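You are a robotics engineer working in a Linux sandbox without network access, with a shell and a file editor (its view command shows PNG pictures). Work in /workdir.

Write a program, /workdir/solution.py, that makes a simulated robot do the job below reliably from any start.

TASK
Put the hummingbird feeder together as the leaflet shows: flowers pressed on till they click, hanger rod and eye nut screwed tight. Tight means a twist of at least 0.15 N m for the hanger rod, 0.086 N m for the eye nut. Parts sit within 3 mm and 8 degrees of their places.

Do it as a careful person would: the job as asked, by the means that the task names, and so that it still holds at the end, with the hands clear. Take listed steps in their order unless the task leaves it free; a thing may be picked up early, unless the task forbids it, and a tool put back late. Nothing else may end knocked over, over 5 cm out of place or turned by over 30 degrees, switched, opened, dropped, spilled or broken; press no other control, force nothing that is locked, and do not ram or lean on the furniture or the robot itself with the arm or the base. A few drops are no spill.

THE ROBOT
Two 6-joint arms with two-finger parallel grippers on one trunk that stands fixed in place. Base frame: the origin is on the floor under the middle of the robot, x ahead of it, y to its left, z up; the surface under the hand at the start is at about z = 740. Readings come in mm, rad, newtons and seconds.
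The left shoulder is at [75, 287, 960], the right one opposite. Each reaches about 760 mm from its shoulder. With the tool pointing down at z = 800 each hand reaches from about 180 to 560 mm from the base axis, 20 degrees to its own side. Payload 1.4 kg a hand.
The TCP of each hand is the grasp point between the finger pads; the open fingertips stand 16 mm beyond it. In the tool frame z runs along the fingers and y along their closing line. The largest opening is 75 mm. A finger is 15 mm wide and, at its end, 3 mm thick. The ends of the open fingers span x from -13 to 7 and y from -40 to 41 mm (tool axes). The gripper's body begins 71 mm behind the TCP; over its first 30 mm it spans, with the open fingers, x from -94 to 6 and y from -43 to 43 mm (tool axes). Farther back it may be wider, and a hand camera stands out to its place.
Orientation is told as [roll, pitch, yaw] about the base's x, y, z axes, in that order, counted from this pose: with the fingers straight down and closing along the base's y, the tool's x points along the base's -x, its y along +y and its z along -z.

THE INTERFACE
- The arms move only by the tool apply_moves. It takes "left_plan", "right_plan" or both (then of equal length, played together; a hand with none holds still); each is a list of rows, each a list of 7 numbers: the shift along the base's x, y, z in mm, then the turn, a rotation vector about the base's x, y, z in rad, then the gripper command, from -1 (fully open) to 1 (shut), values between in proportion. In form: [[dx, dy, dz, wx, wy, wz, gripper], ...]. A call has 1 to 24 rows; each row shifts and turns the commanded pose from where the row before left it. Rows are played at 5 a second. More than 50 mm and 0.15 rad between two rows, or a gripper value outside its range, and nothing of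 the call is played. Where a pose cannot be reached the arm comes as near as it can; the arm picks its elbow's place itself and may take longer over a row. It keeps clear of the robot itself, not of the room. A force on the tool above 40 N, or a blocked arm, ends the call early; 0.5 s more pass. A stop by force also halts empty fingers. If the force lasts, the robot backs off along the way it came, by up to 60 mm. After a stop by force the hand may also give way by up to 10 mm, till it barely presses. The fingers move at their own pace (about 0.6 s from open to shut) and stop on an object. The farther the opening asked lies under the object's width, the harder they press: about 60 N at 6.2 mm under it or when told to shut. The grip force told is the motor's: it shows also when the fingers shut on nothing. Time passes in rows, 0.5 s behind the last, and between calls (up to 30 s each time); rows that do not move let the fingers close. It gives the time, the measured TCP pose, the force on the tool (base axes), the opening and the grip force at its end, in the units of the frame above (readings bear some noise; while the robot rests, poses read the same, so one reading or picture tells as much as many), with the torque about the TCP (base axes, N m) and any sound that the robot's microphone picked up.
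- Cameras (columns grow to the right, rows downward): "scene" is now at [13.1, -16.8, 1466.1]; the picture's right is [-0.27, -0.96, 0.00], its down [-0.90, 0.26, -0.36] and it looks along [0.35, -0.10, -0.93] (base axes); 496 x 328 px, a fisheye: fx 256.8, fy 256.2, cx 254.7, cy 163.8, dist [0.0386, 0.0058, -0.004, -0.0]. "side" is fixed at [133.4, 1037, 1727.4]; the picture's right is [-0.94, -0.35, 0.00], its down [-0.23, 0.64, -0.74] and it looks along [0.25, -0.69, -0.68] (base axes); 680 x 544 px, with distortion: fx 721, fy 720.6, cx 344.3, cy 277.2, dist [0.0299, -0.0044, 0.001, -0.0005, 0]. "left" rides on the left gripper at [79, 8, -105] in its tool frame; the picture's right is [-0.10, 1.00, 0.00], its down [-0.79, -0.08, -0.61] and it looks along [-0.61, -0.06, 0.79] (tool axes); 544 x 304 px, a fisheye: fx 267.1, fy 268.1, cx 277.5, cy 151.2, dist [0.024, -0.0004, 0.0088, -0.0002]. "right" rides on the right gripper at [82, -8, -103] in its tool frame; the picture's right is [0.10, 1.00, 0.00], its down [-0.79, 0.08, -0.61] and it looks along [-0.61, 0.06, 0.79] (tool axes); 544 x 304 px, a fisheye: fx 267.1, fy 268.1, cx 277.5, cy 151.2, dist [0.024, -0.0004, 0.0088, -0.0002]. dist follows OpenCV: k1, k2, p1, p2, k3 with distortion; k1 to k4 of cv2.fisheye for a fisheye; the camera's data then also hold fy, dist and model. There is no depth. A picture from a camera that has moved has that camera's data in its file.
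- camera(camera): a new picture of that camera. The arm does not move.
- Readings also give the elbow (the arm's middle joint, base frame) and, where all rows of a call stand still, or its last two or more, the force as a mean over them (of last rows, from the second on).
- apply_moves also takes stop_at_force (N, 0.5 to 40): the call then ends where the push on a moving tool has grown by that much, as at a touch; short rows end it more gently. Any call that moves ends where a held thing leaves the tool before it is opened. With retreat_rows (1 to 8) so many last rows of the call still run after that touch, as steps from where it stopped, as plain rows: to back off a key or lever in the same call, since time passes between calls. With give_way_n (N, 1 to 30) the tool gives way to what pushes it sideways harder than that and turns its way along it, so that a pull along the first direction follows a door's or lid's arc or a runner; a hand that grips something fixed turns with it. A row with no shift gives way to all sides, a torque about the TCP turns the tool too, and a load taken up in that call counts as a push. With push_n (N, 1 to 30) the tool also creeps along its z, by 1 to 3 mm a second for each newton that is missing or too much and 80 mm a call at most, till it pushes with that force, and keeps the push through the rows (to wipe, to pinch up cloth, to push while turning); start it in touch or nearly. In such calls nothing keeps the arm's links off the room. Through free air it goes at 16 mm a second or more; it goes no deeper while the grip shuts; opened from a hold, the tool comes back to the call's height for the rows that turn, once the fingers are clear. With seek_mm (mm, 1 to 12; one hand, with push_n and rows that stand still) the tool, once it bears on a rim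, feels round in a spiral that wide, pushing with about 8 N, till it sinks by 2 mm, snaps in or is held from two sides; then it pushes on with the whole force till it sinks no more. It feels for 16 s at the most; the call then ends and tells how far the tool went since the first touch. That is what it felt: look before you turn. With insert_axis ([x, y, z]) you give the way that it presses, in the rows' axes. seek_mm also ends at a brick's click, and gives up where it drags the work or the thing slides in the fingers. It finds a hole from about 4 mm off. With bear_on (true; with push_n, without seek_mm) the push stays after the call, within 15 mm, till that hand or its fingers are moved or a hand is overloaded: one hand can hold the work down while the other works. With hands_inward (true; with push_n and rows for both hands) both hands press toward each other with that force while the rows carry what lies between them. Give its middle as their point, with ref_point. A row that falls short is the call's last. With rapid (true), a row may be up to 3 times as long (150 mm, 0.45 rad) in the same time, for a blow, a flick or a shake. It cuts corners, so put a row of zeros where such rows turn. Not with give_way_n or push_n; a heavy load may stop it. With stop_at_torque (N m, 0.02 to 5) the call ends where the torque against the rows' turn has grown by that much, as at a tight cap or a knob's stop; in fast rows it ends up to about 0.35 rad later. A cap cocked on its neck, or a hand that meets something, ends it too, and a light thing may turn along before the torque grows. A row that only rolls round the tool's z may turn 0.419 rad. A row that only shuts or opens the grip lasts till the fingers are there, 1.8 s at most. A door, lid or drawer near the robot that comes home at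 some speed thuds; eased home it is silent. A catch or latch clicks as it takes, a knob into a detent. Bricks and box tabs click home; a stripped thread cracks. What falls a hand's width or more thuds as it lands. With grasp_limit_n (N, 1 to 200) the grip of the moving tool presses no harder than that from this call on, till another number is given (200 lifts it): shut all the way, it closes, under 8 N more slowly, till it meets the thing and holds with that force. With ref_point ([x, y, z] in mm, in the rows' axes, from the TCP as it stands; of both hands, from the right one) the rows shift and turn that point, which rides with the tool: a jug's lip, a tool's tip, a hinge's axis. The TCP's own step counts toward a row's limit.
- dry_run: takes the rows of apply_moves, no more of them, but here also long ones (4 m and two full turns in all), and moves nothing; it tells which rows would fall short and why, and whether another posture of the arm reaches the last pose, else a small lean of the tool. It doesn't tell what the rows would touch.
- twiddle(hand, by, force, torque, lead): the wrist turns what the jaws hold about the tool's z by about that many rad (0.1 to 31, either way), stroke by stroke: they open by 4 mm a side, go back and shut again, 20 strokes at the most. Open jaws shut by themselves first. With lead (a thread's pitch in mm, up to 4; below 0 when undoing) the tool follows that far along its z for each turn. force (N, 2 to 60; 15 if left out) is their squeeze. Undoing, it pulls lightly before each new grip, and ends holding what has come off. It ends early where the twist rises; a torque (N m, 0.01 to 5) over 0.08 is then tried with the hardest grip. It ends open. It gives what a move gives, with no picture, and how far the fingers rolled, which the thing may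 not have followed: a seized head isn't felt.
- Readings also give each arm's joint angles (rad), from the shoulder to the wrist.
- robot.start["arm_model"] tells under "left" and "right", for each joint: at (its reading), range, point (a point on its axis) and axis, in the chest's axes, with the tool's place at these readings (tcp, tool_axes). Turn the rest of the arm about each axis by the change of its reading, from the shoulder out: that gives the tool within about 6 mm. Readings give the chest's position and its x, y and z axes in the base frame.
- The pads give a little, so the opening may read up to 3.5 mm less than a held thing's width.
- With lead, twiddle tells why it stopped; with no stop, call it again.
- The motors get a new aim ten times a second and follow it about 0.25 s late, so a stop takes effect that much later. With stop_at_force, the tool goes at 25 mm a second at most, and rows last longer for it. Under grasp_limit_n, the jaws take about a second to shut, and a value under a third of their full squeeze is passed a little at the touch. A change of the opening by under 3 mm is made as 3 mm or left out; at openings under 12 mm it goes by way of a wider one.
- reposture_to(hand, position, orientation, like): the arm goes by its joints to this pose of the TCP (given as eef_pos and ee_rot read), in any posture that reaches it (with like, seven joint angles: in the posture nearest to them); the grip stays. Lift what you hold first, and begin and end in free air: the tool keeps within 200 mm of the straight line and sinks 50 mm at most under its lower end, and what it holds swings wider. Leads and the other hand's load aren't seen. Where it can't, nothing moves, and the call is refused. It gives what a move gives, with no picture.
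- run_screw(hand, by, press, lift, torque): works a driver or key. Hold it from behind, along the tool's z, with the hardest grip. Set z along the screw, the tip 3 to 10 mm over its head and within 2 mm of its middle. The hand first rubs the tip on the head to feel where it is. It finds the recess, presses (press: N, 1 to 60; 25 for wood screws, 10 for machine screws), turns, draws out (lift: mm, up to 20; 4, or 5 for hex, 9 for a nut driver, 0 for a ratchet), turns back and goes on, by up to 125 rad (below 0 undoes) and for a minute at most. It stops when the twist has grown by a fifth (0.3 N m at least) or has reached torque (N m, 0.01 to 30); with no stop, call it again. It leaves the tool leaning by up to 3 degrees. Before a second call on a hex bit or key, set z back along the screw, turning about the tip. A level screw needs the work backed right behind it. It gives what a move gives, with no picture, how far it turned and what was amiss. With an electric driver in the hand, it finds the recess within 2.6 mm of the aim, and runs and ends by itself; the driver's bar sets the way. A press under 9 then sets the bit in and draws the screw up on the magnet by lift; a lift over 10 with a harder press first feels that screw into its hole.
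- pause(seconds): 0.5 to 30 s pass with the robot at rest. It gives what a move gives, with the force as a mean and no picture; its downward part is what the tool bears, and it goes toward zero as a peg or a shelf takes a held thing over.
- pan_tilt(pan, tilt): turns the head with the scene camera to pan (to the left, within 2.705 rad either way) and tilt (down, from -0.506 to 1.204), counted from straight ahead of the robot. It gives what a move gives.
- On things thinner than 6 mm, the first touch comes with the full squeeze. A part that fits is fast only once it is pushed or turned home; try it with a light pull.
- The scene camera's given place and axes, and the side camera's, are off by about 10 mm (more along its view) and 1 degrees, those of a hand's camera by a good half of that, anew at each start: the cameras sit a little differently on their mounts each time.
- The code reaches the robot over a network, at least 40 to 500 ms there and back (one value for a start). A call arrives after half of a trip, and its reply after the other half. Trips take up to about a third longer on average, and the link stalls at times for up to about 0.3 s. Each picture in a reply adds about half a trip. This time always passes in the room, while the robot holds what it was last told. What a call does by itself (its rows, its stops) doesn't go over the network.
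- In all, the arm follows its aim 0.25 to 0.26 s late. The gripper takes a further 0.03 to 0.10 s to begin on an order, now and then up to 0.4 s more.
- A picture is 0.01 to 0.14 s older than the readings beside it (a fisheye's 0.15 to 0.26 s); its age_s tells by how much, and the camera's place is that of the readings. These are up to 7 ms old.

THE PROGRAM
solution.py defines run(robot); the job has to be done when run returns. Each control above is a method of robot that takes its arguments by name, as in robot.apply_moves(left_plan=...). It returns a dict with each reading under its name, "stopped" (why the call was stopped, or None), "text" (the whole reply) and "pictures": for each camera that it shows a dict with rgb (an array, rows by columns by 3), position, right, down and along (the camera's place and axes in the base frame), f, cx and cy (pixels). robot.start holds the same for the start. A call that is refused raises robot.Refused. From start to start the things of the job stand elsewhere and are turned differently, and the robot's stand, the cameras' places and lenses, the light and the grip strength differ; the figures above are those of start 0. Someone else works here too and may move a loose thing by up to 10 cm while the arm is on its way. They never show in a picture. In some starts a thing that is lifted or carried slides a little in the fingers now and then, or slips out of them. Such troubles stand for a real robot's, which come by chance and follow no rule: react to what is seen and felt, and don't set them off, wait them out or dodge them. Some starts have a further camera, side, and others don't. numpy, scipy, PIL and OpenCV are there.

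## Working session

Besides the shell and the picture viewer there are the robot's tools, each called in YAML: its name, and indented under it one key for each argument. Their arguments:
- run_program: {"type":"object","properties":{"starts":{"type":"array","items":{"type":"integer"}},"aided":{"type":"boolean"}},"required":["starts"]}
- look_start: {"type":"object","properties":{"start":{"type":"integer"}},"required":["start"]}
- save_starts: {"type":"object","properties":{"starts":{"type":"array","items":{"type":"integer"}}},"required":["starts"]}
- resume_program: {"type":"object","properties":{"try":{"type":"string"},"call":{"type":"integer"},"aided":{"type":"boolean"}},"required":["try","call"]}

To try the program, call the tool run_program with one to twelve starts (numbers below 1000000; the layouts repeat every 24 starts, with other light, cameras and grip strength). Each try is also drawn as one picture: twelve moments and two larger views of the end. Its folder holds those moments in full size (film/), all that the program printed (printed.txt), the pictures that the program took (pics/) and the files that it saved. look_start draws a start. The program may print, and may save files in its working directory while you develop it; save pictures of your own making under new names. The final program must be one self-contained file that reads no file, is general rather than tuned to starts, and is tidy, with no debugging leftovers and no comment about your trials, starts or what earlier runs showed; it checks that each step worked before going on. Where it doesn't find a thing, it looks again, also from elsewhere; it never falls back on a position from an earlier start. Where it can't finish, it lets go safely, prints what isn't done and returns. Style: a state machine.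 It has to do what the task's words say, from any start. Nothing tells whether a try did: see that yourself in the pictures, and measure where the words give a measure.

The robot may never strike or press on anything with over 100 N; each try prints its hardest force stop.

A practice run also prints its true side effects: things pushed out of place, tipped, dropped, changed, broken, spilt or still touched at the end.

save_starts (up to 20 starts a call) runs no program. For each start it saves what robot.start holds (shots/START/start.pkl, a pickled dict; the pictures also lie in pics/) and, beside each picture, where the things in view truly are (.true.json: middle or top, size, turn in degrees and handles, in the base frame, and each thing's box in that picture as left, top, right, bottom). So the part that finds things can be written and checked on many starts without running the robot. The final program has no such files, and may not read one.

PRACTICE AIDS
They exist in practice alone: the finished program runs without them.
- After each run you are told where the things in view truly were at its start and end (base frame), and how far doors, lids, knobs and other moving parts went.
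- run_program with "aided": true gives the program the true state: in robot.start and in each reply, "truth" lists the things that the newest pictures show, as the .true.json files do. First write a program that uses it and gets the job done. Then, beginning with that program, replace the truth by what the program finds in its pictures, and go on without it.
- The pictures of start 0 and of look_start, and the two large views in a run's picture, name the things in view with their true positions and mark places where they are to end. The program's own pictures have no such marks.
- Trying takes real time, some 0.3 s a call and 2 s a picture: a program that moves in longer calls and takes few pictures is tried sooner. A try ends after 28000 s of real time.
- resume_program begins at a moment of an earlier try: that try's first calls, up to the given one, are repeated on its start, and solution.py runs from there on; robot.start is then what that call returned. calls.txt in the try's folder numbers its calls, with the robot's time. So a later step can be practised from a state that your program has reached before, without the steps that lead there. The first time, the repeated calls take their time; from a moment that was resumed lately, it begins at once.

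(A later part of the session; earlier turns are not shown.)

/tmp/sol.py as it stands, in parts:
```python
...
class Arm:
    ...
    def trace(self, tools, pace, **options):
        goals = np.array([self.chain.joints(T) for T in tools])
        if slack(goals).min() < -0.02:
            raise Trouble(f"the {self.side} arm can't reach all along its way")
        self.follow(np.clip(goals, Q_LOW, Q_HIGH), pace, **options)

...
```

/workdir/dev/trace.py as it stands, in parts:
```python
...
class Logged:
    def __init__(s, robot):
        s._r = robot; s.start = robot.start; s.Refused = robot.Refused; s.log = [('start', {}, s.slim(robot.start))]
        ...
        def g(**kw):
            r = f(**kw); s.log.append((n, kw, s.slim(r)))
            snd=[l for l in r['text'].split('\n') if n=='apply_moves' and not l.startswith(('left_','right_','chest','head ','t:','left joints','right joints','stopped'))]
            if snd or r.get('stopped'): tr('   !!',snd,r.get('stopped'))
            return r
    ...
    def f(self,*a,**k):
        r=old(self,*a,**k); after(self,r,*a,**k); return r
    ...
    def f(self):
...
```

```bash
cd /workdir; cat src/p3_parts.py src/p4_world.py; cat dev/trace.py
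```

```text
# ---------------------------------------------------------------- the parts

class Kind:
    """What is known of a part beforehand.

    The plain shape is round; the full one has the spokes, pegs or petals, which repeat by the period.
    The hull is a set of rings round it, each from an inner to an outer radius and from one height to another.
    Each rest is a tilt about x and the height of the part's origin when it lies so on the table.
    """

    def __init__(self, name, colour, hull, plain, full=None, period=0.0, rests=()):
        self.name, self.colour, self.hull, self.period = name, colour, np.array(hull, float), period
        self.plain, self.full = plain, full or plain
        self.rests = [(0.0, 0.0), *rests]
        self.radius, self.height = self.hull[:, 1].max(), self.hull[:, 3].max()
        self.middle = UP * self.height / 2
        self.span = math.hypot(self.radius, self.height / 2)

    def distance(self, points):
        """How far points in the part's frame lie outside its hull."""
        r, z = np.hypot(points[..., :1], points[..., 1:2]), points[..., 2:]
        inner, outer, low, high = self.hull.T
        across, along = np.maximum(np.where(inner > 0, inner - r, -99), r - outer), np.maximum(low - z, z - high)
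        return (np.hypot(np.maximum(across, 0), np.maximum(along, 0)) + np.minimum(np.maximum(across, along), 0)).min(-1)

    def cloud(self):
        """Points all over the hull."""
        return np.vstack([circle(r, int(r / 2.6) + 4, z) for inner, outer, low, high in self.hull
                          for r in np.linspace(inner, outer, int((outer - inner) / 18) + 2)
                          for z in np.linspace(low, high, int((high - low) / 18) + 2)])


class EyeNut(Kind):
    def distance(self, points):
        barrel = np.maximum(np.hypot(points[..., 0], points[..., 1]) - 10, abs(points[..., 2] - 7.6) - 7.6)
        eye = np.hypot(np.hypot(points[..., 0], points[..., 2] - 33) - 13.4, points[..., 1]) - 2.8
        return np.minimum(barrel, eye)

    def cloud(self):
        return np.vstack([circle(10, 8), circle(10, 8, 15.2), act(EYE[0].T, circle(16.2, 12))])


def ring_of(count, profile, colour, T, flush=-1):
    return [Lathe(profile, colour, pose(rot_z(2 * PI * k / count)) @ T, flush) for k in range(count)]


PEG_CIRCLE = 44.0
HOOPS = [Lathe([(66.8, 0), (71.15, 0), (71.15, 8.45), (66.8, 8.45), (66.8, 0)], GREEN),
         Lathe([(90.8, 11.4), (93.9, 11.4), (96, 13.5), (96, 17.4), (93.9, 19.5), (90.8, 19.5), (88.7, 17.4),
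                (88.7, 13.5), (90.8, 11.4)], GREEN)]
SPOKES = ring_of(8, [(2.6, 0), (2.6, 22.9)], GREEN, pose(rot_y(1.06), [71, 0, 3.3]))
LID = [Lathe([(4.24, 0), (65.9, 0), (65.9, 3), (11.9, 6), (11.9, 24), (4.24, 24), (4.24, 0)], RED)]
PEGS = ring_of(5, [(8.8, 2), (8.8, 8), (3.33, 8), (3.33, 13.6), (2.5, 14.6), (0, 14.6)], RED, pose(t=[PEG_CIRCLE, 0, 0]))
CALYX = [(3.3, 6), (3.3, 0), (7.87, 0), (7.87, 9.1), (12.3, 17.45)]
PETALS = ring_of(5, [(0, 17.45), (6.28, 17.45), (6.28, 18.3), (0, 18.3)], YELLOW, pose(t=[7.28, 0, 0]), 2)
BARREL = [Lathe([(4.17, 3), (4.17, 0), (10, 0), (10, 15.2), (0, 15.2)], BRASS)]
EYE = [Lathe(circle(2.8, 12)[[*range(12), 0], :2] + [13.4, 0], BRASS, pose(rot_x(PI / 2), [0, 0, 33]))]
ROD_SOCKET = [Lathe([(30, 0), (30, 8), (13.5, 8)], -1)]

DISH = Kind("dish", RED, [(0, 73, 0, 24), (0, 64.4, 0, 36), (0, 4, 0, 73)], [
    Lathe([(0, 0), (46.6, 0), (63, 19.5)], -1),
    Lathe([(63, 19.5), (73, 19.8), (73, 23.7), (64.4, 23.7), (64.4, 35.6), (61.2, 35.6),
           (61.2, 20.1), (44.4, 3.9), (8.6, 3.9), (6.7, 35.8), (0, 35.8)], RED),
    Lathe([(0, 35.8), (4, 35.8), (4, 72), (3, 73), (0, 73)], BRASS)])
RING = Kind("perch ring", GREEN, [(66.8, 71.2, 0, 8.5), (88.7, 96, 11.4, 19.5)], HOOPS, HOOPS + SPOKES, PI / 4)
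COVER = Kind("cover", RED, [(0, 66, 0, 6), (35, 53, 0, 14.6), (0, 11.9, 0, 24)], LID, LID + PEGS, 2 * PI / 5)
FLOWER = Kind("flower", YELLOW, [(0, 7.9, 0, 18.3), (0, 13.5, 13, 18.3)],
              [Lathe(CALYX + [(12.8, 17.5), (12.8, 18.3), (0, 18.3)], YELLOW)],
              [Lathe(CALYX + [(3.5, 17.5), (3.5, 18.4), (1.8, 18.4), (1.8, 10)], YELLOW, flush=6)] + PETALS,
              2 * PI / 5, [(PI, 18.3), (1.29, 7.56)])
ROD = Kind("hanger rod", BRASS, [(0, 13, 0, 22), (0, 4, 0, 105), (0, 9.9, 49.6, 51.8)], [
    Lathe([(4.2, 5), (4.2, 0), (13, 0), (13, 19.2), (3.95, 24.6), (3.95, 49.6), (9.85, 49.6), (9.85, 51.8), (2.9, 51.8),
           (2.9, 104.2), (2.1, 105), (0, 105)], BRASS)], rests=[(1.67, 14.85)])
GUARD = Kind("rain guard", WHITE, [(0, 70, 0, 9), (0, 50, 0, 17), (0, 11.9, 0, 34)], [
    Lathe([(3.2, 15), (68, 0), (70.1, 0), (70.1, 2.7), (44.5, 13.8), (11.9, 18.6), (11.9, 34), (3.2, 34), (3.2, 15)], WHITE)])
MOAT = Kind("ant moat", GREEN, [(0, 23, 0, 23.2)], [
    Lathe([(3.4, 0), (20.75, 0), (22.9, 21.3), (19.7, 21.3), (18.75, 3.3), (8.07, 3.3), (8.07, 23.2), (3.4, 23.2),
           (3.4, 0)], GREEN)], rests=[(PI, 23.2), (1.47, 20.65)])
NUT = EyeNut("eye nut", BRASS, [(0, 10, 0, 49.2), (0, 16.2, 22, 44)], BARREL + EYE, period=PI, rests=[(1.798, 13.17)])
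KIT = [DISH, RING, COVER, FLOWER, FLOWER, FLOWER, FLOWER, FLOWER, ROD, GUARD, MOAT, NUT]


class Hold:
    """A way to grasp a part: at a point that lies so deep beyond the TCP, with the fingers so far apart.

    Without a closing direction they may close any way across the part's axis; slant is how far they may be off it.
    """

    def __init__(self, point, depth, width, closing=None, slant=0.0, for_fitting=False):
        self.point, self.in_tool, self.width = np.array(point, float), np.array([depth / 10, 0, depth]), width
        self.closing, self.slant, self.for_fitting = closing, slant, for_fitting


HOLDS = {
    DISH: [Hold((0, 0, 62), 0, 8, for_fitting=True)],
    RING: [Hold(92.35 * way + 15.4 * UP, 7, 7.3, way, for_fitting=True) for way in circle(1, 16)[1::2]],
    COVER: [Hold((0, 0, 16), 10, 23.8, for_fitting=True), Hold((0, 0, 20), 10, 23.8)],
    FLOWER: [Hold((0, 0, 17.5), 6, 26, for_fitting=True), Hold((0, 0, 17.5), 11, 26)],
    ROD: [Hold((0, 0, 50.7), 0, 19.7, for_fitting=True), Hold((0, 0, 72), 0, 5.8), Hold((0, 0, 80), 11, 5.8)],
    GUARD: [Hold((0, 0, 27), 10, 23.8, for_fitting=True), Hold((0, 0, 30), 10, 23.8)],
    MOAT: [Hold((0, 0, 20), 3, 45.6, for_fitting=True), Hold((0, 0, 19), 11, 45.6)],
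    NUT: [Hold((0, 0, 36), 0, 5.6, (0, 1, 0), for_fitting=True), Hold((0, 0, 33), 13, 32.4, (1, 0, 0)),
          Hold((0, 0, 7), 10, 20, (1, 0, 0), 0.3), Hold((0, 0, 11.2), 10, 22.4, (0, 0, 1), 0.4)]}


class Body:
    """One part. Its pose is told in the tool's frame while a hand holds it, else in the base frame."""

    def __init__(self, kind, slot):
        self.kind, self.slot = kind, slot
        self.T = None
        self.hand = None
        self.rest = int(kind is NUT)
        self.lost = True
        self.sure = False
        self.turn_known = False
        self.turn_matters = bool(kind.period)
        self.fitted = False
        self.buried = False
        self.socketed = kind is ROD

    def shape(self, detailed=True):
        return (self.kind.full if detailed and self.turn_known else self.kind.plain) + ROD_SOCKET * self.socketed


# ---------------------------------------------------------------- the filter

class Chain:
    """How an arm truly lies against its readings: its values are a part of the filter's state."""

    ZERO, SAG, LASH, BASE, MOUNT, PLAY, DRIFT = (slice(a, b) for a, b in itertools.pairwise((0, 6, 12, 18, 24, 30, 36, 39)))
    SIZE = 39
    MEAN = np.r_[0, 0.02, 0, 0, 0, 0, 0, 0, 0, 0.003, 0.003, 0, -0.002, 0, 0, 0, -0.0015, -0.0013,
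                 0, 0, 2.5, 0, -0.02, 0, np.zeros(15)]
    SPREAD = np.r_[[0.035] * 6, 0, 0, 0, 0.0015, 0.0015, 0.002, [0.0008] * 6, 7, 7, 6, 0.01, 0.012, 0.01,
                   [6] * 3, [0.007] * 3, 0.001, 0.001, 0.001, 0.0015, 0.0015, 0.002, [0.4] * 3]

    def __init__(self, side, q, first):
        self.side, self.q, self.slot = side, q, slice(first, first + self.SIZE)
        self.x = self.MEAN.copy()
        self.heading = np.zeros(6)

    def load(self, q):
        """To which side of its slack the hand's weight pulls each joint."""
        T, J = forward(self.side, q)
        return np.tanh(-0.015 * (lever(T[:3, :3] @ [-34, 0, -115]) @ J)[2] / 0.05)

    def offsets(self, q):
        return self.x[self.ZERO] + self.x[self.SAG] * self.load(q) + self.x[self.LASH] * self.heading + self.x[self.PLAY]

    def base(self):
        foot = pose(t=arm_base(self.side))
        return shifted(nudged(foot, self.x[self.BASE]), self.x[self.DRIFT]) @ inv(foot)

    def mount(self):
        return nudged(nominal_mount(self.side), self.x[self.MOUNT])

    def tool(self, q=None, exact=True):
        q = self.q if q is None else q
        return self.base() @ forward(self.side, q + (self.offsets(q) if exact else self.x[self.ZERO]))[0]

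    def joints(self, T, exact=True):
        """The readings at which the tool truly has this pose."""
        q = inverse(self.side, inv(self.base()) @ T)
        if not exact or np.isnan(q).any():
            return q - self.x[self.ZERO]
        return q - self.offsets(q - self.x[self.ZERO])

    def sensitivity(self):
        """The tool's step for a change of each value."""
        T, J = forward(self.side, self.q + self.offsets(self.q))
        return np.hstack([J, J * self.load(self.q), J * self.heading, lever(T[:3, 3] - arm_base(self.side)),
                          np.zeros((6, 6)), J, np.eye(6, 3)])


class World:
    """The estimate of the arms, the cameras and the parts, with one covariance over all of them."""

    HEAD = slice(2 * Chain.SIZE, 2 * Chain.SIZE + 6)

    def __init__(self, start):
        self.chains = {side: Chain(side, joints_read(side, start), k * Chain.SIZE) for k, side in enumerate(SIDES)}
        self.head = np.zeros(6)
        first = self.HEAD.stop
        self.bodies = [Body(kind, slice(first + 6 * k, first + 6 * k + 6)) for k, kind in enumerate(KIT)]
        self.P = np.diag(np.r_[Chain.SPREAD, Chain.SPREAD, 9, 9, 15, [0.015] * 3, np.zeros(6 * len(KIT))] ** 2)

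    def known(self):
        return [body for body in self.bodies if not body.lost]

    def pose(self, body):
        return self.chains[body.hand].tool() @ body.T if body.hand else body.T

    def rows(self, slot, block):
        S = np.zeros((6, len(self.P)))
        S[:, slot] = block
        return S

    def tool_frame(self, side):
        """A frame is a pose together with its step, in base axes, for a change of the state."""
        chain = self.chains[side]
        return chain.tool(), self.rows(chain.slot, chain.sensitivity())

    def carried_frame(self, side, T, slot):
        tool, S = self.tool_frame(side)
        R = tool[:3, :3]
        return tool @ T, lever(R @ T[:3, 3]) @ S + self.rows(slot, both(R))

    def body_frame(self, body):
        if body.hand:
            return self.carried_frame(body.hand, body.T, body.slot)
        return body.T, self.rows(body.slot, np.eye(6))

    def mount_slot(self, side):
        first = self.chains[side].slot.start
        return slice(first + Chain.MOUNT.start, first + Chain.MOUNT.stop)

    def camera_frame(self, view):
        if view.name in SIDES:
            return self.carried_frame(view.name, self.chains[view.name].mount(), self.mount_slot(view.name))
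        return view.told @ nudged(pose(), self.head), self.rows(self.HEAD, both(view.told[:3, :3]))

    @staticmethod
    def relative(frame, other):
        """The other frame as seen from the first."""
        (A, SA), (B, SB) = frame, other
        return inv(A) @ B, both(A[:3, :3].T) @ (SB - lever(B[:3, 3] - A[:3, 3]) @ SA)

    def absorb(self, H, info, pull):
        """Takes in evidence, in information form, on the step H times the state's change."""
        PH = self.P @ H.T
        gain = PH @ np.linalg.inv(np.eye(len(H)) + info @ H @ PH)
        change = gain @ pull
        self.P -= gain @ info @ PH.T
        self.P = (self.P + self.P.T) / 2
        for chain in self.chains.values():
            chain.x += change[chain.slot]
        self.head += change[self.HEAD]
        for body in self.bodies:
            if body.T is not None:
                body.T = nudged(body.T, change[body.slot])

    def absorb_fit(self, H, fit, doubt=None):
        """Takes in a fitted outline. The doubt is added to the state's only if the fit calls for it."""
        bend = 0.3 * (norm(fit.step[:3]) / 20 + norm(fit.step[3:]) / 0.1) ** 2
        floor = np.diag(np.r_[[0.05 + bend] * 3, [0.002 + bend / 100] * 3] ** 2)
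        damping = np.linalg.inv(np.eye(6) + fit.info @ floor)
        info, pull = damping @ fit.info, damping @ fit.pull
        if doubt is not None:
            narrow = H @ self.P @ H.T
            gains = [pull @ C @ np.linalg.solve(np.eye(6) + info @ C, pull)
                     for C in (narrow, narrow + H @ doubt @ (H @ doubt).T)]
            if gains[1] - gains[0] > 14:
                self.blur(doubt)
        self.absorb(H, info, pull)

    def require(self, H, step, spread):
        """Takes in that H times the state's change is this step."""
        info = np.diag(np.broadcast_to(spread, len(H)) ** -2.0)
        self.absorb(H, info, info @ step)

    def follow(self, side, q):
        """Notes new joint readings; the farther a joint went, the less is known of its play."""
        chain = self.chains[side]
        moved = q - chain.q
        chain.q = q
        chain.heading = np.clip(chain.heading + moved * (abs(moved) > 0.0008) / 0.003, -1, 1)
        travel = abs(moved) + 0.1 * abs(moved).max()
        keep = np.ones(Chain.SIZE)
        keep[Chain.PLAY], keep[Chain.DRIFT] = np.exp(-travel / 0.15), math.exp(-travel.max() / 0.3)
        chain.x *= keep
        self.P[chain.slot] *= keep[:, None]
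        self.P[:, chain.slot] *= keep
        self.P[chain.slot, chain.slot] += np.diag((1 - keep ** 2) * Chain.SPREAD ** 2)

    def doubt(self, bodies, spread, pivot=None, axes=np.eye(3)):
        """The change of the state for steps of this spread that the bodies make together about a pivot."""
        G = np.zeros((len(self.P), 6))
        pivot = bodies[0].T[:3, 3] if pivot is None else pivot
        for body in bodies:
            G[body.slot] = lever(body.T[:3, 3] - pivot) @ both(axes) * spread
        return G

    def blur(self, doubt):
        self.P += doubt @ doubt.T

    def renew(self, body, T, H):
        """Gives a body a new pose whose error is H times the state's error."""
        self.P[body.slot] = H @ self.P
        self.P[:, body.slot] = self.P @ H.T
        body.T = T

    def place(self, body, T, spread):
        self.renew(body, T, np.zeros((6, len(self.P))))
        body.hand, body.lost = None, False
        self.blur(self.doubt([body], spread))

    def attach(self, body, side):
        self.renew(body, *self.relative(self.tool_frame(side), self.body_frame(body)))
        body.hand, body.socketed = side, False

    def detach(self, body):
        self.renew(body, *self.body_frame(body))
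        body.hand = None


# DEV-ONLY tracing
import pickle, time, traceback, os, functools
np.set_printoptions(precision=1,suppress=True,linewidth=200)
class Logged:
    def __init__(s, robot):
        s._r = robot; s.start = robot.start; s.Refused = robot.Refused; s.log = [('start', {}, s.slim(robot.start))]
    def slim(s, r):
        r = dict(r); r['pictures'] = {k: {a: b for a, b in p.items() if a != 'rgb'} for k, p in r.get('pictures', {}).items()}
        return r
    def __getattr__(s, n):
        if n.startswith('_'): raise AttributeError(n)
        f = getattr(s._r, n)
        def g(**kw):
            r = f(**kw); s.log.append((n, kw, s.slim(r)))
            snd=[l for l in r['text'].split('\n') if n=='apply_moves' and not l.startswith(('left_','right_','chest','head ','t:','left joints','right joints','stopped'))]
            if snd or r.get('stopped'): tr('   !!',snd,r.get('stopped'))
            return r
        return g
D={'job':None,'out':[],'base':0}
def ncall(): return len(D['job'].rig.robot.log)-1+D['base']
def tr(*a):
    D['out'].append(f"{ncall():4d} "+' '.join(str(x) for x in a))
def short(b): return b.kind.name.split()[-1][:4]+(str(D['job'].world.bodies.index(b)-2) if b.kind is FLOWER else '')
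def rel():
    j=D['job']; b=j.held()
    b=b or (j.step.body if j.step.body.fitted else None)
    if b is None or b is not j.step.body or j.step.support is None or (j.rest is not None and not b.fitted): return ''
    T=j.world.pose(b); p=T[:3,3]-j.step.place(0)
    return f"rel {p[0]:.2f} {p[1]:.2f} h {p[2]:.2f} tilt {T[0,2]*1e3:.0f} {T[1,2]*1e3:.0f}" if norm(p[:2])<30 else ''
def wrapm(cls,name,after):
    old=getattr(cls,name)
    @functools.wraps(old)
    def f(self,*a,**k):
        r=old(self,*a,**k); after(self,r,*a,**k); return r
    setattr(cls,name,f)
FITS=[]
wrapm(Sight,'fit',lambda s,r,view,cam,body,T,C: FITS.append((body,r)))
_study=Job.study
def study(self,view,first,any_rest):
    FITS.clear(); t=time.time(); r=_study(self,view,first,any_rest); d={}
    for b,f in FITS:
        if f.count and b in first: d.setdefault(b,[]).append(f)
    b=self.held()
    tr('  look',view.name,f'{time.time()-t:.1f}s',' '.join(f"{short(b)}:{v[0].score:.2f}/{v[0].count}/{v[0].surprise:.1f}"+('' if b in r else 'X') for b,v in d.items()),f'+{len(r)}',
       'lost '+','.join(short(b) for b in self.world.bodies if b.lost) if any(b.lost for b in self.world.bodies) else '',
       f"inhand {b.T[:3,3]} {b.T[:3,2]*1e3}" if b else '',rel())
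    return r
Job.study=study
def fz(a): return a.rig.reading.get(a.side+'_mean force',a.rig.reading[a.side+'_force'])
wrapm(Arm,'dip',lambda s,r,*a: tr('  dip',rel(),fz(s)))
wrapm(Arm,'settle',lambda s,r,goal,point,*a,**k: tr('  settled',difference(goal@pose(t=point),s.tool()@pose(t=point))*[1,1,1,1e3,1e3,1e3],rel()))
wrapm(Arm,'glide',lambda s,r,T,**k: tr('  glide',difference(T,s.tool())[:3],rel(),fz(s)) if k.get('force') is not None or k.get('free')==False else 0)
wrapm(Arm,'set_fingers',lambda s,r,*a: tr('  fingers',s.span,s.opening,s.rig.reading[s.side+'_gripper_force'],rel()))
wrapm(Arm,'push',lambda s,r,q,f: tr('  push %.0f'%norm(f),rel(),fz(s)) if norm(f) else 0)
TW=[]
wrapm(Arm,'swivel',lambda s,r,*a,**k: TW.append('%.2f(%.0f)'%(s.twist(),fz(s)[2])) if 'force' in k else 0)
wrapm(Job,'screw',lambda s,r: (tr('  twists',' '.join(TW),'turned %.1f'%s.step.thread.turned,rel()),TW.clear()))
wrapm(Planner,'choose_site',lambda s,r,*a: tr('  site',s.site))
wrapm(Planner,'berth',lambda s,r,*a: tr('  berth',r[0],r[1][:,2]*10))
def state(name):
    old=getattr(Job,name)
    def f(self):
        g=self.grasp
        D['state']=name
        if name not in ('choose','make_room','screw') and not (name=='regrip' and self.step.thread and self.step.thread.turned>4): tr(name.upper(),short(self.body) if self.body else '',f"t={self.rig.reading['t']:.0f}",*((g.side,'rest',self.rest,'hold',g.hold.point,f'lean {math.acos(-g.R[2,2]):.2f} cant {g.R[2,1]:.2f} cost {g.cost:.1f}') if name=='pick' else ()))
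        if name in ('choose','press','fit','regrip','set_down','recover','leave'):
            r=self.rig.robot; n=ncall(); self.rig.robot=None; rd=self.rig.reading; self.rig.reading=r.slim(rd)
            os.makedirs('ck',exist_ok=True); pickle.dump((name,Pk.dumps(self)),open(f'ck/{n}.pkl','wb')); self.rig.robot=r
        try: return old(self)
        except Exception as e: tr('TROUBLE',repr(e)); raise
    f.__name__=name; setattr(Job,name,f)
class Pk:
    """pickles with this module's classes and constants by name"""
    @staticmethod
    def table():
        G=globals(); t={k:v for k,v in G.items() if isinstance(v,(type,Kind)) and (isinstance(v,Kind) or v.__module__==Job.__module__)}
        t.update({f'hold {k.name} {i}':h for k,hs in HOLDS.items() for i,h in enumerate(hs)}); return t
    @staticmethod
    def dumps(o):
        import io,copyreg; ids={id(v):k for k,v in Pk.table().items()}; f=io.BytesIO()
        class P(pickle.Pickler):
            def persistent_id(s,x): return ids.get(id(x))
        P(f,2).dump(o); return f.getvalue()
    @staticmethod
    def loads(b):
        import io; t=Pk.table()
        class U(pickle.Unpickler):
            def persistent_load(s,k): return t[k]
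        return U(io.BytesIO(b)).load()
for _n in ('survey','choose','find','pick','set_down','fit','press','screw','recover','inspect','make_room','find_feeder','regrip','leave','finish'):
    if hasattr(Job,_n): state(_n)
RESUME=None
def run(robot):
    robot=Logged(robot); t0=time.time()
    try:
        if RESUME:
            name,b=pickle.load(open(RESUME[0],'rb')); job=D['job']=Pk.loads(b); job.rig.robot=robot; D['base']=int(RESUME[0].split('/')[-1][:-4])
            job.survey=getattr(job,RESUME[1] or name)
        else: job=D['job']=Job(robot)
        job.run()
    except Exception: tr(traceback.format_exc()); print(traceback.format_exc()[-500:])
    finally:
        tr('END t=%.0f'%D['job'].rig.reading['t'],' '.join(f'{short(b)}:{D["job"].world.pose(b)[:3,3]}' for b in D['job'].world.known() if b.kind is not FLOWER))
        pickle.dump(robot.log,open('log.pkl','wb')); open('trace.txt','w').write('\n'.join(D['out'])+'\n'); print(f'real {time.time()-t0:.0f}s cpu {time.process_time():.0f}s')
```

```bash
cd /workdir; cat src/p5_sight.py src/p6_room.py
```

```text
# ---------------------------------------------------------------- finding and following the parts

GRID = 4.0
PLANE = np.stack(np.meshgrid(np.arange(-120, 1000, GRID), np.arange(-880, 880, GRID), indexing="ij"), -1)
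RESTING = np.array([1, 1, 0, 0, 0, 0])
FIRM = np.array([0, 0, 0.1, 0.002, 0.002, 0])
SPIN = np.array([0, 0, 0, 0, 0, 1])
SLIDE = np.array([2, 0.3, 3, 0.02, 0.1, 0.03])
GOOD_FIT = 0.5


def table_map(view, camera, image, height):
    """An image seen from straight above, for what lies at this height over the table; 0 where it is hidden."""
    uv = view.project(act(inv(camera), np.dstack([PLANE, np.full(PLANE.shape[:2], TABLE_Z + height)])))
    return sample(image, uv) * view.shows(uv)


def mean_over(image, mask):
    return cv2.filter2D(np.float32(image), -1, np.float32(mask) / mask.sum(), borderType=cv2.BORDER_CONSTANT)


def offsets(extent):
    steps = np.arange(-int(extent / GRID), int(extent / GRID) + 1) * GRID
    return np.stack(np.meshgrid(steps, steps, indexing="ij"), -1)


def band(inner, outer):
    distance = np.linalg.norm(offsets(outer), axis=-1)
    return (distance >= inner) & (distance <= outer)


class Sight:
    """Turns pictures into knowledge of the world."""

    def __init__(self, world):
        self.world = world
        self.disproved = []
        self.table_colour = dict.fromkeys(("scene", *SIDES), np.log([103.0, 148.0, 147.0]))

    def view(self, name, picture, opening=None):
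        view = View(picture, self.table_colour[name])
        view.name, self.table_colour[name] = name, view.table_colour
        if name not in SIDES:
            view.told = pose(np.array([picture[axis] for axis in ("right", "down", "along")]).T, picture["position"])
            self.world.P[World.HEAD, World.HEAD] += np.diag([1.0] * 3 + [0.002 ** 2] * 3)
        elif opening is not None:
            hide_hand(view, inv(self.world.chains[name].mount()), opening)
        return view

    def locate_camera(self, view, opening):
        """Finds the camera's place on the hand from the empty fingers."""
        world, side = self.world, view.name
        still = np.zeros((6, len(world.P)))
        mount = world.chains[side].mount(), world.rows(world.mount_slot(side), np.eye(6))
        T, H = world.relative(mount, (pose(), still))
        fit = Fit(view, lambda now: finger_outline(view, now, opening), T, H @ world.P @ H.T)
        if fit.score > GOOD_FIT:
            world.absorb(H, fit.info, fit.pull)
        return fit.score > GOOD_FIT

    def around(self, camera, body, T):
        """The solids of the other parts that may overlap this one in the picture."""
        centre, solids = act(T, body.kind.middle), []
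        for other in self.world.known():
            M = inv(camera) @ self.world.pose(other)
            middle = act(M, other.kind.middle)
            room = body.kind.span / norm(centre) + other.kind.span / norm(middle)
            if other is not body and norm(unit(middle) - unit(centre)) < 1.3 * room:
                solids += placed(other.shape(norm(middle) < 330), M)
        return solids

    def fit(self, view, camera, body, T, covariance):
        distance = norm(act(T, body.kind.middle))
        spacing = max(2 * distance / view.focal[0], body.kind.radius / 14)
        shape, others = body.shape(distance < 330 or body.kind is not FLOWER), self.around(camera, body, T)
        return Fit(view, lambda now: outline(view, shape, now, others, spacing), T, covariance)

    def observe(self, view, body, doubt=None):
        """Fits a part near where it is expected, with this further doubt, and learns from it if it is there.

        Returns True if it is, False if it is plainly not, and None if the picture can't tell.
        """
        world = self.world
        camera = world.camera_frame(view)
        T, H = world.relative(camera, world.body_frame(body))
        further = np.zeros((6, 6)) if doubt is None else H @ doubt
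        fit = self.fit(view, camera[0], body, T, H @ world.P @ H.T + further @ further.T)
        distance = norm(act(T, body.kind.middle))
        plain = distance < 330 and fit.count > 25
        if fit.score < GOOD_FIT or fit.surprise > 5.5:
            return False if plain else None
        world.absorb_fit(H, fit, doubt)
        body.sure |= plain
        if body.turn_matters and not body.turn_known and distance < (230 if body.kind is FLOWER else 380):
            self.find_turn(view, body)
        return True

    def find_turn(self, view, body):
        """Tries all turns of a part's spokes, pegs or petals against the picture."""
        kind, camera = body.kind, self.world.camera_frame(view)[0]
        T = inv(camera) @ self.world.pose(body)
        pixel = norm(T[:3, 3]) / view.focal[0]
        count = int(kind.period * 0.75 * kind.radius / (1.6 * pixel)) + 3
        details = [lathe for lathe in kind.full if norm(lathe.T[:2, 3]) > 1]
        others = self.around(camera, body, T) + placed([lathe for lathe in kind.full if lathe not in details], T)
        scores = np.zeros(count)
        for k in range(count):
            turned = T @ pose(rot_z(kind.period * k / count))
            line = outline(view, details, turned, others, 2.5 * pixel)
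            if len(line.points) > 15:
                offset, clear = find_edges(view, line, view.project(act(turned, line.points)), 1.6)
                scores[k] = np.mean(clear * np.exp(-0.5 * offset ** 2))
        if scores.max() > max(0.1, 1.6 * np.median(scores)):
            body.T = body.T @ pose(rot_z(kind.period * scores.argmax() / count))
            body.turn_known = True
            self.world.blur(self.world.doubt([body], SPIN * kind.period / count, axes=body.T[:3, :3]))
            self.observe(view, body)

    def track(self, view, first=()):
        """Follows the given parts and the others that are near enough; returns those that were seen."""
        world = self.world
        eye = inv(world.camera_frame(view)[0])
        sizes = {}
        for body in world.known():
            middle = act(eye @ world.pose(body), body.kind.middle)
            size = view.focal[0] * body.kind.span / norm(middle)
            inside = (abs(view.project(middle) - view.size / 2) < view.size / 2 + size).all()
            if inside and (body in first or not body.buried and (size > 11 or view.name not in SIDES)):
                sizes[body] = size * (1 + body.sure) * (1 + 2 * (body in first))
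        return [body for body in sorted(sizes, key=sizes.get, reverse=True) if self.follow(view, body)]

    def follow(self, view, body, spreads=(1.0, 9.0)):
        """Finds a part again though it may have slid in the fingers or been pushed; a loose one may get lost."""
        world = self.world
        if body.hand:
            return self.observe(view, body, world.doubt([body], SLIDE, pivot=np.zeros(3)))
        group = [other for other in world.known() if other.fitted] if body.fitted else [body]
        lying = abs(body.T[2, 2]) < 0.5
        if lying and not body.sure and norm(world.camera_frame(view)[0][:3, 3] - body.T[:3, 3]) < 300:
            body.lost = True
            self.search(view, [body])
            body.lost = False
        for spread in spreads:
            seen = self.observe(view, body, world.doubt(group, spread * (RESTING + SPIN * (0.03 if lying else 0.01))))
            if seen is not False:
                return seen
        if not body.fitted:
            body.lost = True
            if not body.sure:
                self.disproved.append(act(body.T, body.kind.middle)[:2])
        return False

    def seeds(self, view, camera, body):
        """Places on the table, within the arms' reach, that have this part's colour and size."""
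        kind = body.kind
        height = 12 if kind.radius < 30 else min(20, 0.6 * kind.height)
        own, wood, ground = (table_map(view, camera, image, height) for image in (
            view.colour[kind.colour], view.colour[WOOD], view.colour[TABLE] + view.glare * (kind.colour != WHITE)))
        patch = band(66, 96) if kind is RING else band(0, 0.9 * min(kind.radius, 13 if kind is NUT else 99))
        rim = band(1.2 * kind.radius + 4, 1.2 * kind.radius + 24)
        match = (mean_over(own, patch) - 0.6 * mean_over(own, rim)) * (mean_over(ground + wood, rim) > 0.35)
        if kind.colour in (YELLOW, BRASS):
            on_wood = mean_over(wood, band(12, 24))
            match *= (on_wood > 0.25) if body.socketed else (on_wood < 0.25) & (mean_over(wood, patch) < 0.12)
        match *= np.hypot(PLANE[..., 0] - 60, abs(PLANE[..., 1]) - 300) < 840
        peaks = (match > 0.12) & (match == cv2.dilate(match, np.uint8(band(0, max(22, kind.radius)))))
        return PLANE[peaks][np.argsort(-match[peaks])[:10]]

    def guess(self, view, camera, body, spot, rest, turn):
        """The score and pose of a part if it lies in this way at about this spot."""
        kind, eye = body.kind, inv(camera)
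        tilt, height = kind.rests[rest]
        R = rot_z(turn) @ rot_x(tilt)
        core = R @ UP * 12
        T = eye @ pose(R, [spot[0] - core[0], spot[1] - core[1], TABLE_Z + height + 5 * body.socketed])
        H = self.world.camera_frame(view)[1][2]
        G = both(eye[:3, :3]) @ lever(-core) * [5, 5, 0.5 + math.sqrt(H @ self.world.P @ H), 0.01, 0.01, 0.2]
        fit = self.fit(view, camera, body, T, G @ G.T)
        T = nudged(T, fit.step)
        covered, brightness = overlap(view, body.shape(), T, self.around(camera, body, T), kind)
        score = (fit.score * min(1, fit.count / 14) + covered) / 2
        if kind is FLOWER:
            score *= np.clip(1.15 + 2 * brightness, 0.55, 1)
        seen = camera @ T
        R = rot_z(rotvec(seen[:3, :3] @ R.T)[2]) @ R
        return score, pose(R, [*seen[:2, 3], TABLE_Z + height + 5 * body.socketed]), rest

    def options(self, view, camera, body, any_rest):
        """The likely poses of a lost part in the picture, each with its score."""
        kind = body.kind
        body.turn_known = kind is NUT
        ways = [(rest, k * PI / 6) for rest in (range(len(kind.rests)) if any_rest else [body.rest])
                for k in range(12 if abs(math.sin(kind.rests[rest][0])) > 0.5 else 6 if kind is NUT else 1)]
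        for spot in self.seeds(view, camera, body):
            near = norm(camera[:3, 3] - [*spot, TABLE_Z]) < 380
            if not self.taken(camera, spot, kind) and (near or all(norm(spot - s) > 25 for s in self.disproved)):
                score, T, rest = max((self.guess(view, camera, body, spot, *way) for way in ways), key=lambda g: g[0])
                if score > (0.6 if kind is GUARD else 0.5 if near or kind.colour != BRASS else 0.33):
                    yield score, T, rest, kind

    def search(self, view, bodies, any_rest=False):
        """Looks all over the picture for lost parts, the least mistakable first; returns those that were found."""
        found = []
        for kinds in ((DISH,), (RING, COVER, GUARD, MOAT), (ROD,), (FLOWER, NUT)):
            camera = self.world.camera_frame(view)[0]
            wanted = {body.kind: body for body in bodies if body.kind in kinds}.values()
            options = [option for body in wanted for option in self.options(view, camera, body, any_rest)]
            for _, T, rest, kind in sorted(options, key=lambda option: -option[0]):
                body = next((b for b in bodies if b.kind is kind and b.lost), None)
                if body and not self.taken(camera, act(T, kind.middle)[:2], kind):
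                    self.adopt(view, body, T, rest)
                    found.append(body)
        return found

    def adopt(self, view, body, T, rest):
        world = self.world
        world.place(body, T, 25 * RESTING + FIRM)
        body.rest, body.sure, body.turn_known = rest, False, body.kind is NUT
        if abs(T[2, 2]) < 0.5 or body.kind is NUT:
            world.blur(world.doubt([body], [0, 0, 0.3, 0.01, 0.01, 0.2]))
            world.blur(world.doubt([body], 0.1 * SPIN, axes=T[:3, :3]))
        seen, H = world.relative(world.camera_frame(view), world.body_frame(body))
        world.require(skew(unit(seen[:3, 3])) @ H[:3], np.zeros(3), norm(seen[:3, 3]) / view.focal[0])
        self.observe(view, body)

    def taken(self, camera, spot, kind):
        """Whether a known part stands at this spot or covers it in the picture."""
        sight_line = np.linspace([*spot, TABLE_Z + 12], camera[:3, 3], 200)
        for other in self.world.known():
            T = self.world.pose(other)
            gap = norm(act(T, other.kind.middle)[:2] - spot)
            if not other.hand and gap < max(22, 0.8 * min(kind.radius, other.kind.radius) + 0.5 * other.kind.radius):
                return True
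            if other.kind.colour in (kind.colour, BRASS) and other.kind.distance(act(inv(T), sight_line)).min() < 4:
                return True
        return False


# ---------------------------------------------------------------- what stands in the way

LEAFLET_SLOPE = 1.1
ROOMY = 12.0


def hand_spheres(side, opening):
    """Spheres (x, y, z, radius) that cover the hand, in the tool's frame."""
    spheres = []
    for z in (16.4, 12, 7, 1, -6, -14, -24, -34, -45, -58):
        back = np.interp(-z, [-16.6, -3.6, 71], [-3.9, -15.3, -83.4])
        thickness = np.interp(-z, [-16, 11.6, 43], [2.8, 7.2, 19.3])
        spheres += [[x, sign * (opening / 2 + y), z, 0] for x in np.linspace(back, 7.3, int((7.3 - back) / (8 - z / 5)) + 2)
                    for y in (0, thickness) for sign in (-1, 1)]
    spheres += [[x, y, -86, 15] for x in np.linspace(-79, -9, 5) for y in np.linspace(-28, 28, 4)]
    spheres += [[x, y, z, 3] for x in (-94, -44, 6) for y in (-43, 0, 43) for z in (-71, -101)]
    beside = 8 * SIDES[side]
    return np.array(spheres + [[-44, 0, -125, 45], [-44, 0, -170, 45], [10, 0, -120, 25], [45, 0, -125, 20],
                               [84, beside, -132, 22], [79, beside, -105, 8]], float)


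def forearm_points(side, q):
    """Points along the forearm and wrist for a stack of joint angles."""
    pitch = q[:, 1] + q[:, 2] - PI / 2
    elbow = 20 + 41j + 264j * np.exp(-1j * q[:, 1])
    wrist = elbow + (245 + 60j) * np.exp(-1j * pitch)
    points = np.c_[np.linspace(elbow, wrist, 6, axis=1), wrist - 40j * np.exp(-1j * (pitch + q[:, 3] - PI / 2))]
    swing = -SIDES[side] * q[:, :1]
    return arm_base(side) + np.stack([points.real * np.cos(swing), points.real * np.sin(swing), points.imag], -1)


def box_distance(points, low, high):
    outside = np.maximum(np.subtract(low, points), points - high)
    return np.linalg.norm(np.maximum(outside, 0), axis=-1) + np.minimum(outside.max(-1), 0)


class Room:
    """The table, the leaflet and the rod's block as the head has seen them, and the clearance from all things."""

    def __init__(self, world, views):
        self.world = world
        cameras = [world.camera_frame(view)[0] for view in views]

        def merged(image, height=0):
            total, count = (sum(table_map(view, camera, pick(view), height) for view, camera in zip(views, cameras))
                            for pick in (image, lambda view: 1 - view.blind))
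            return total / np.maximum(count, 1e-3)

        table = merged(lambda view: view.colour[TABLE])
        self.inset = self.find_table(table)
        self.leaflet = self.find_leaflet(merged(lambda view: view.colour[WHITE]) - table)
        self.block = self.find_block(merged(lambda view: view.colour[WOOD], 13))

    @staticmethod
    def find_table(table):
        """A map of how far each place lies inside the table's edge."""
        patches = cv2.morphologyEx(np.uint8(table > 0.5), cv2.MORPH_OPEN, np.uint8(band(0, 20)))
        contour = max(cv2.findContours(patches, cv2.RETR_EXTERNAL, cv2.CHAIN_APPROX_SIMPLE)[0], key=cv2.contourArea)
        top = cv2.fillConvexPoly(np.zeros_like(patches), cv2.convexHull(contour), 1)
        return GRID * cv2.distanceTransform(top, cv2.DIST_L2, 3)

    @staticmethod
    def find_leaflet(paper):
        """The pose of the middle of the leaflet's lower edge, with x pointing behind it."""
        best = -np.inf, None
        for turn in np.arange(-1.2, 1.21, 0.03):
            depth, along = np.moveaxis(offsets(270) @ rot_z(turn)[:2, :2], -1, 0)
            patches = ((abs(depth - 18) < 16) & (abs(along) < 208), (abs(depth + 18) < 16) & (abs(along) < 208),
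                       (abs(depth - 12) < 12) & (abs(abs(along) - 240) < 22))
            mask = sum(weight * patch / patch.sum() for weight, patch in zip((1, -0.6, -0.4), patches))
            match = cv2.filter2D(np.float32(paper), -1, np.float32(mask), borderType=cv2.BORDER_CONSTANT)
            match *= np.linalg.norm(PLANE, axis=-1) > 450
            if match.max() > best[0]:
                best = match.max(), pose(rot_z(turn), [*PLANE.reshape(-1, 2)[match.argmax()], TABLE_Z])
        return best[1]

    def find_block(self, wood):
        """The pose of the block in which the rod stands."""
        rod = next((body for body in self.world.known() if body.socketed), None)
        if rod is None:
            return None
        reach = PLANE - rod.T[:2, 3]
        weight = (wood > 0.5) & (abs(np.linalg.norm(reach, axis=-1) - 60) < 28)
        way = rot_z(azimuth(reach[weight].sum(0)))
        return pose(way, [*(rod.T[:2, 3] + 30 * way[:2, 0]), TABLE_Z])

    def inside_table(self, spots):
        return sample(self.inset, (np.asarray(spots) - PLANE[0, 0])[..., ::-1] / GRID)

    def furniture_gap(self, points):
        """How far points lie outside the margins round the leaflet, the block and the robot's own stand."""
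        x, y, z = np.moveaxis(act(inv(self.leaflet), points), -1, 0)
        face = z * math.cos(LEAFLET_SLOPE) - x * math.sin(LEAFLET_SLOPE)
        gap = np.minimum(np.max([face, abs(y) - 212, z - 270, x - 200], 0) - 8,
                         box_distance(points, [-100, -435, 0], [172, 435, 862]) - 8)
        if self.block is not None:
            gap = np.minimum(gap, box_distance(act(inv(self.block), points), [-55, -25, 0], [55, 25, 13]) - 2)
        return gap

    def gap(self, points, radii, ignore=()):
        """For each row of spheres, how far they stay outside the margins round the furniture and the parts."""
        gaps = (self.furniture_gap(points) - radii).min(-1)
        for body in self.world.bodies:
            if (body.sure or not body.lost) and not body.hand and body not in ignore:
                local = act(inv(body.T), points)
                near = (np.linalg.norm(local - body.kind.middle, axis=-1) - radii).min(-1) < body.kind.span + 45
                margin = 2 if body.sure else 8
                gaps[near] = np.minimum(gaps[near], (body.kind.distance(local[near]) - radii).min(-1) - margin)
        return gaps

    def clearance(self, side, tools, opening, load=None, ignore=(), over_table=False):
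        """The least gap of the hand, the arm and the load for each of a stack of tool poses."""
        spheres = hand_spheres(side, opening)
        if load is not None:
            spheres = np.vstack([spheres, np.pad(act(load.T, load.kind.cloud()), ((0, 0), (0, 1)))])
        points = spheres[:, :3] @ tools[:, :3, :3].transpose(0, 2, 1) + tools[:, None, :3, 3]
        links = forearm_points(side, np.nan_to_num(self.world.chains[side].joints(tools, exact=False)))
        points, radii = np.hstack([points, links]), np.r_[spheres[:, 3], np.full(links.shape[1], 45)]
        gaps = self.gap(points, radii, ignore)
        return np.minimum(gaps, (points[..., 2] - radii).min(-1) - TABLE_Z) if over_table else gaps

    def route(self, side, goal, opening, load=None):
        """Joint angles by which the arm gets to the goal, keeping low where that is clear."""
        chain, best = self.world.chains[side], None
        for rise, radius in itertools.product((0, 800, 840, 880, 930, 980, 1040), (800, 480, 330)):
            ends = [self.raised(side, q, rise, radius) for q in (chain.q, goal)]
            path = np.array([chain.q, *ends, goal])
            legs = [np.linspace(a, b, int(abs(b - a).max() / 0.06) + 2)[1:] for a, b in zip(path, path[1:])]
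            tools = np.array([chain.tool(q, exact=False) for q in np.vstack(legs)])
            gaps = self.clearance(side, tools, opening, load, over_table=True)
            steps = np.linalg.norm(np.diff(tools[:, :3, 3], axis=0, prepend=tools[:1, :3, 3]), axis=1) + 2
            crowding = steps @ np.maximum(2 * ROOMY - gaps, 0) ** 2 / 40
            cost = steps.sum() + crowding + 500 * max(0, min(3, gaps[0], gaps[-1]) - gaps.min())
            if best is None or cost < best[0]:
                best = cost, path[1:], gaps.min() - min(0, gaps[0], gaps[-1])
            if crowding < 25 and cost == best[0]:
                break
        if best[2] < -3:
            raise Trouble(f"the {side} arm finds no clear way")
        return best[1]

    def raised(self, side, q, height, radius):
        """The joint angles with the tool lifted to at least this height and drawn in to at most this radius."""
        T = forward(side, q)[0]
        out = (T[:3, 3] - arm_base(side)) * [1, 1, 0]
        for further in range(0, 200, 25):
            inward = unit(out) * (max(0, norm(out) - radius) + further)
            lifted = inverse(side, shifted(T, UP * max(0, height - T[2, 3]) - inward))
            if slack(lifted) > -1e-3:
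                return lifted
        return q
```

```bash
cd /workdir; cat dev/ed.py dev/ck.py dev/build.py dev/x_screw1.py; python - <<'E'
import re
s=open('dev/trace.py').read()
s=s.replace("""        def g(**kw):
            r = f(**kw);""","""        def g(**kw):
            if len(s.log) > LIMIT[0] or time.time() - s.t0 > LIMIT[1]: raise Watchdog(f'watchdog after {len(s.log)} calls')
            r = f(**kw);""")
s=s.replace("class Logged:\n    def __init__(s, robot):\n","LIMIT=[1150,4200]\nclass Watchdog(Exception): pass\nclass Logged:\n    def __init__(s, robot):\n        s.t0 = time.time()\n")
open('dev/trace.py','w').write(s)
E
grep -n "SCREW\|twists\|REGRIP\|LEAVE\|FIT rod\|FIT guar" runs/018_start5/trace.txt | sed -n 1,60p | grep -v flow | head -40
```

```text
def sub(f,a,b,n=1):
    f='/workdir/'+(f if '/' in f else 'src/'+[x for x in __import__('os').listdir('/workdir/src') if x.startswith(f)][0])
    s=open(f).read(); assert s.count(a)>=1,(f,a); assert n==0 or s.count(a)==1,('many',f,a); open(f,'w').write(s.replace(a,b))
import sys,pickle; sys.path.insert(0,'/workdir/dev'); import build
open('/tmp/sol.py','w').write(build.source()+open('/workdir/dev/trace.py').read()); sys.path.insert(0,'/tmp'); import sol as S
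import numpy as np
class Fake:
    log=[0]; Refused=RuntimeError
def load(run,n):
    name,b=pickle.load(open(f'/workdir/runs/{run}/ck/{n}.pkl','rb')); j=S.Pk.loads(b); S.D['job']=j; j.rig.robot=Fake(); return j
import glob,sys
def source(upto='z'): return ''.join(open(f).read() for f in sorted(glob.glob('/workdir/src/p*.py')) if f.split('/')[-1][:2]<=upto)
def module(upto='z'):
    open('/tmp/sol.py','w').write(source(upto)); sys.path.insert(0,'/tmp'); import sol; return sol
if __name__=='__main__':
    open('/workdir/solution.py','w').write(source()+''.join(open('/workdir/dev/'+f).read() for f in sys.argv[1:]))

RESUME=('/workdir/runs/014_start4/ck/365.pkl','xs')
def xs(self):
    arm=self.arm; rod=self.step.body; rig=self.rig; cover=self.world.bodies[2]
    def st(tag):
        r=rig.reading; T=arm.tool(); lag=(arm.aim-arm.q)*1e3
        tr(tag,'tcp',T[:3,3]-self.dish.T[:3,3],'z',T[:2,2]*1e3,'q6 %.2f'%arm.q[5],'F',r['left_force'],'M',r['left_moment'],'lag',lag.round(),'w',arm.opening)
    def arc(to,force,pace=0.8):
        T=arm.tool(); a=arm.q[5]-to
        R0=turn_onto(T[:3,2],-UP)@T[:3,:3]
        goals=[arm.chain.joints(pose(rot_z(-a*k)@R0,[*rod.T[:2,3],zz[0]])) for k in np.linspace(0,1,int(abs(a)/0.1)+2)[1:]]
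        arm.follow(goals,pace,force=None if not force else -force*UP,free=not force)
    arm.set_fingers(32)
    zz=[rod.T[2,3]+48]
    R=turn_onto(arm.tool()[:3,2],-UP)@arm.tool()[:3,:3]
    arm.glide(pose(R,[*rod.T[:2,3],zz[0]]))
    for to in (1.8,0.9,0,-0.9,-1.8): arc(to,0); st('free')
    for k in range(14):
        zz[0]=rod.T[2,3]+48
        arc(1.8,0); self.look(rod,cover)
        T=arm.tool(); arm.settle(pose(turn_onto(T[:3,2],-UP)@T[:3,:3],[*rod.T[:2,3],zz[0]]),np.zeros(3),np.diag([1.,1.,2,.02,.02,.1]),tries=2)
        tr('rod',rod.T[:3,3]-self.dish.T[:3,3],rod.T[:2,2]*1e3,'dish',self.dish.T[:3,3],'cover %.2f'%azimuth(cover.T[:,0]))
        arm.set_fingers(0,40); zz[0]=arm.tool()[2,3]
        for to in (0.9,0,-0.9,-1.8): arc(to,10); st('s%d'%k); zz[0]-=0.18
        arm.play([arm.q]*2); arm.set_fingers(32)
        self.world.blur(self.world.doubt([rod],[0,0,1,0,0,0]))
Job.xs=xs
64:  92 LEAVE ring t=161
82: 122 LEAVE cove t=218
217: 316 FIT rod t=573
224: 332   twists 0.06(9) 0.07(10) 0.05(8) 0.04(7) turned 3.6 rel -0.06 -0.02 h 65.03 tilt -0 -0
225: 332 REGRIP rod t=610
230: 344   twists 0.05(10) 0.07(10) 0.09(10) 0.10(9) turned 7.2 rel -0.03 -0.01 h 65.59 tilt -0 -0
235: 354   twists 0.07(10) 0.05(12) 0.06(10) 0.06(9) turned 10.8 rel -0.02 -0.03 h 64.94 tilt -0 -1
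240: 365   twists 0.04(9) 0.10(9) 0.07(10) 0.07(9) turned 14.4 rel -0.02 -0.04 h 64.33 tilt -0 -1
245: 376   twists 0.04(10) 0.07(8) 0.08(11) 0.07(9) turned 18.0 rel -0.01 -0.05 h 63.62 tilt -0 -1
250: 387   twists 0.03(10) 0.07(10) 0.06(11) 0.09(10) turned 21.6 rel -0.02 -0.06 h 62.74 tilt -0 -1
255: 399   twists 0.09(10) 0.06(11) 0.09(10) 0.10(8) turned 25.2 rel -0.02 -0.07 h 61.91 tilt -0 -1
260: 410   twists 0.04(10) 0.04(10) 0.07(10) 0.07(11) turned 28.8 rel -0.02 -0.08 h 61.28 tilt -0 -1
265: 421   twists 0.04(11) 0.06(9) 0.09(10) 0.05(10) turned 32.4 rel -0.02 -0.08 h 60.71 tilt -0 -1
270: 433   twists 0.02(8) 0.05(11) 0.10(9) 0.07(10) turned 36.0 rel -0.02 -0.08 h 59.78 tilt -0 -2
275: 444   twists 0.06(10) 0.08(9) 0.26(11) 0.16(11) 0.27(12) turned 39.6 rel -0.01 -0.03 h 58.82 tilt -0 -2
279: 460   twists 0.26(11) 0.23(12) 0.12(15) 0.25(12) 0.24(14) 0.19(14) 0.31(18) 0.34(18) turned 42.3 rel -2.16 5.55 h 50.97 tilt 6 -15
280: 460 LEAVE rod t=938
292: 475 FIT guar t=964
328: 538 LEAVE guar t=1058
365: 586 LEAVE moat t=1148
```

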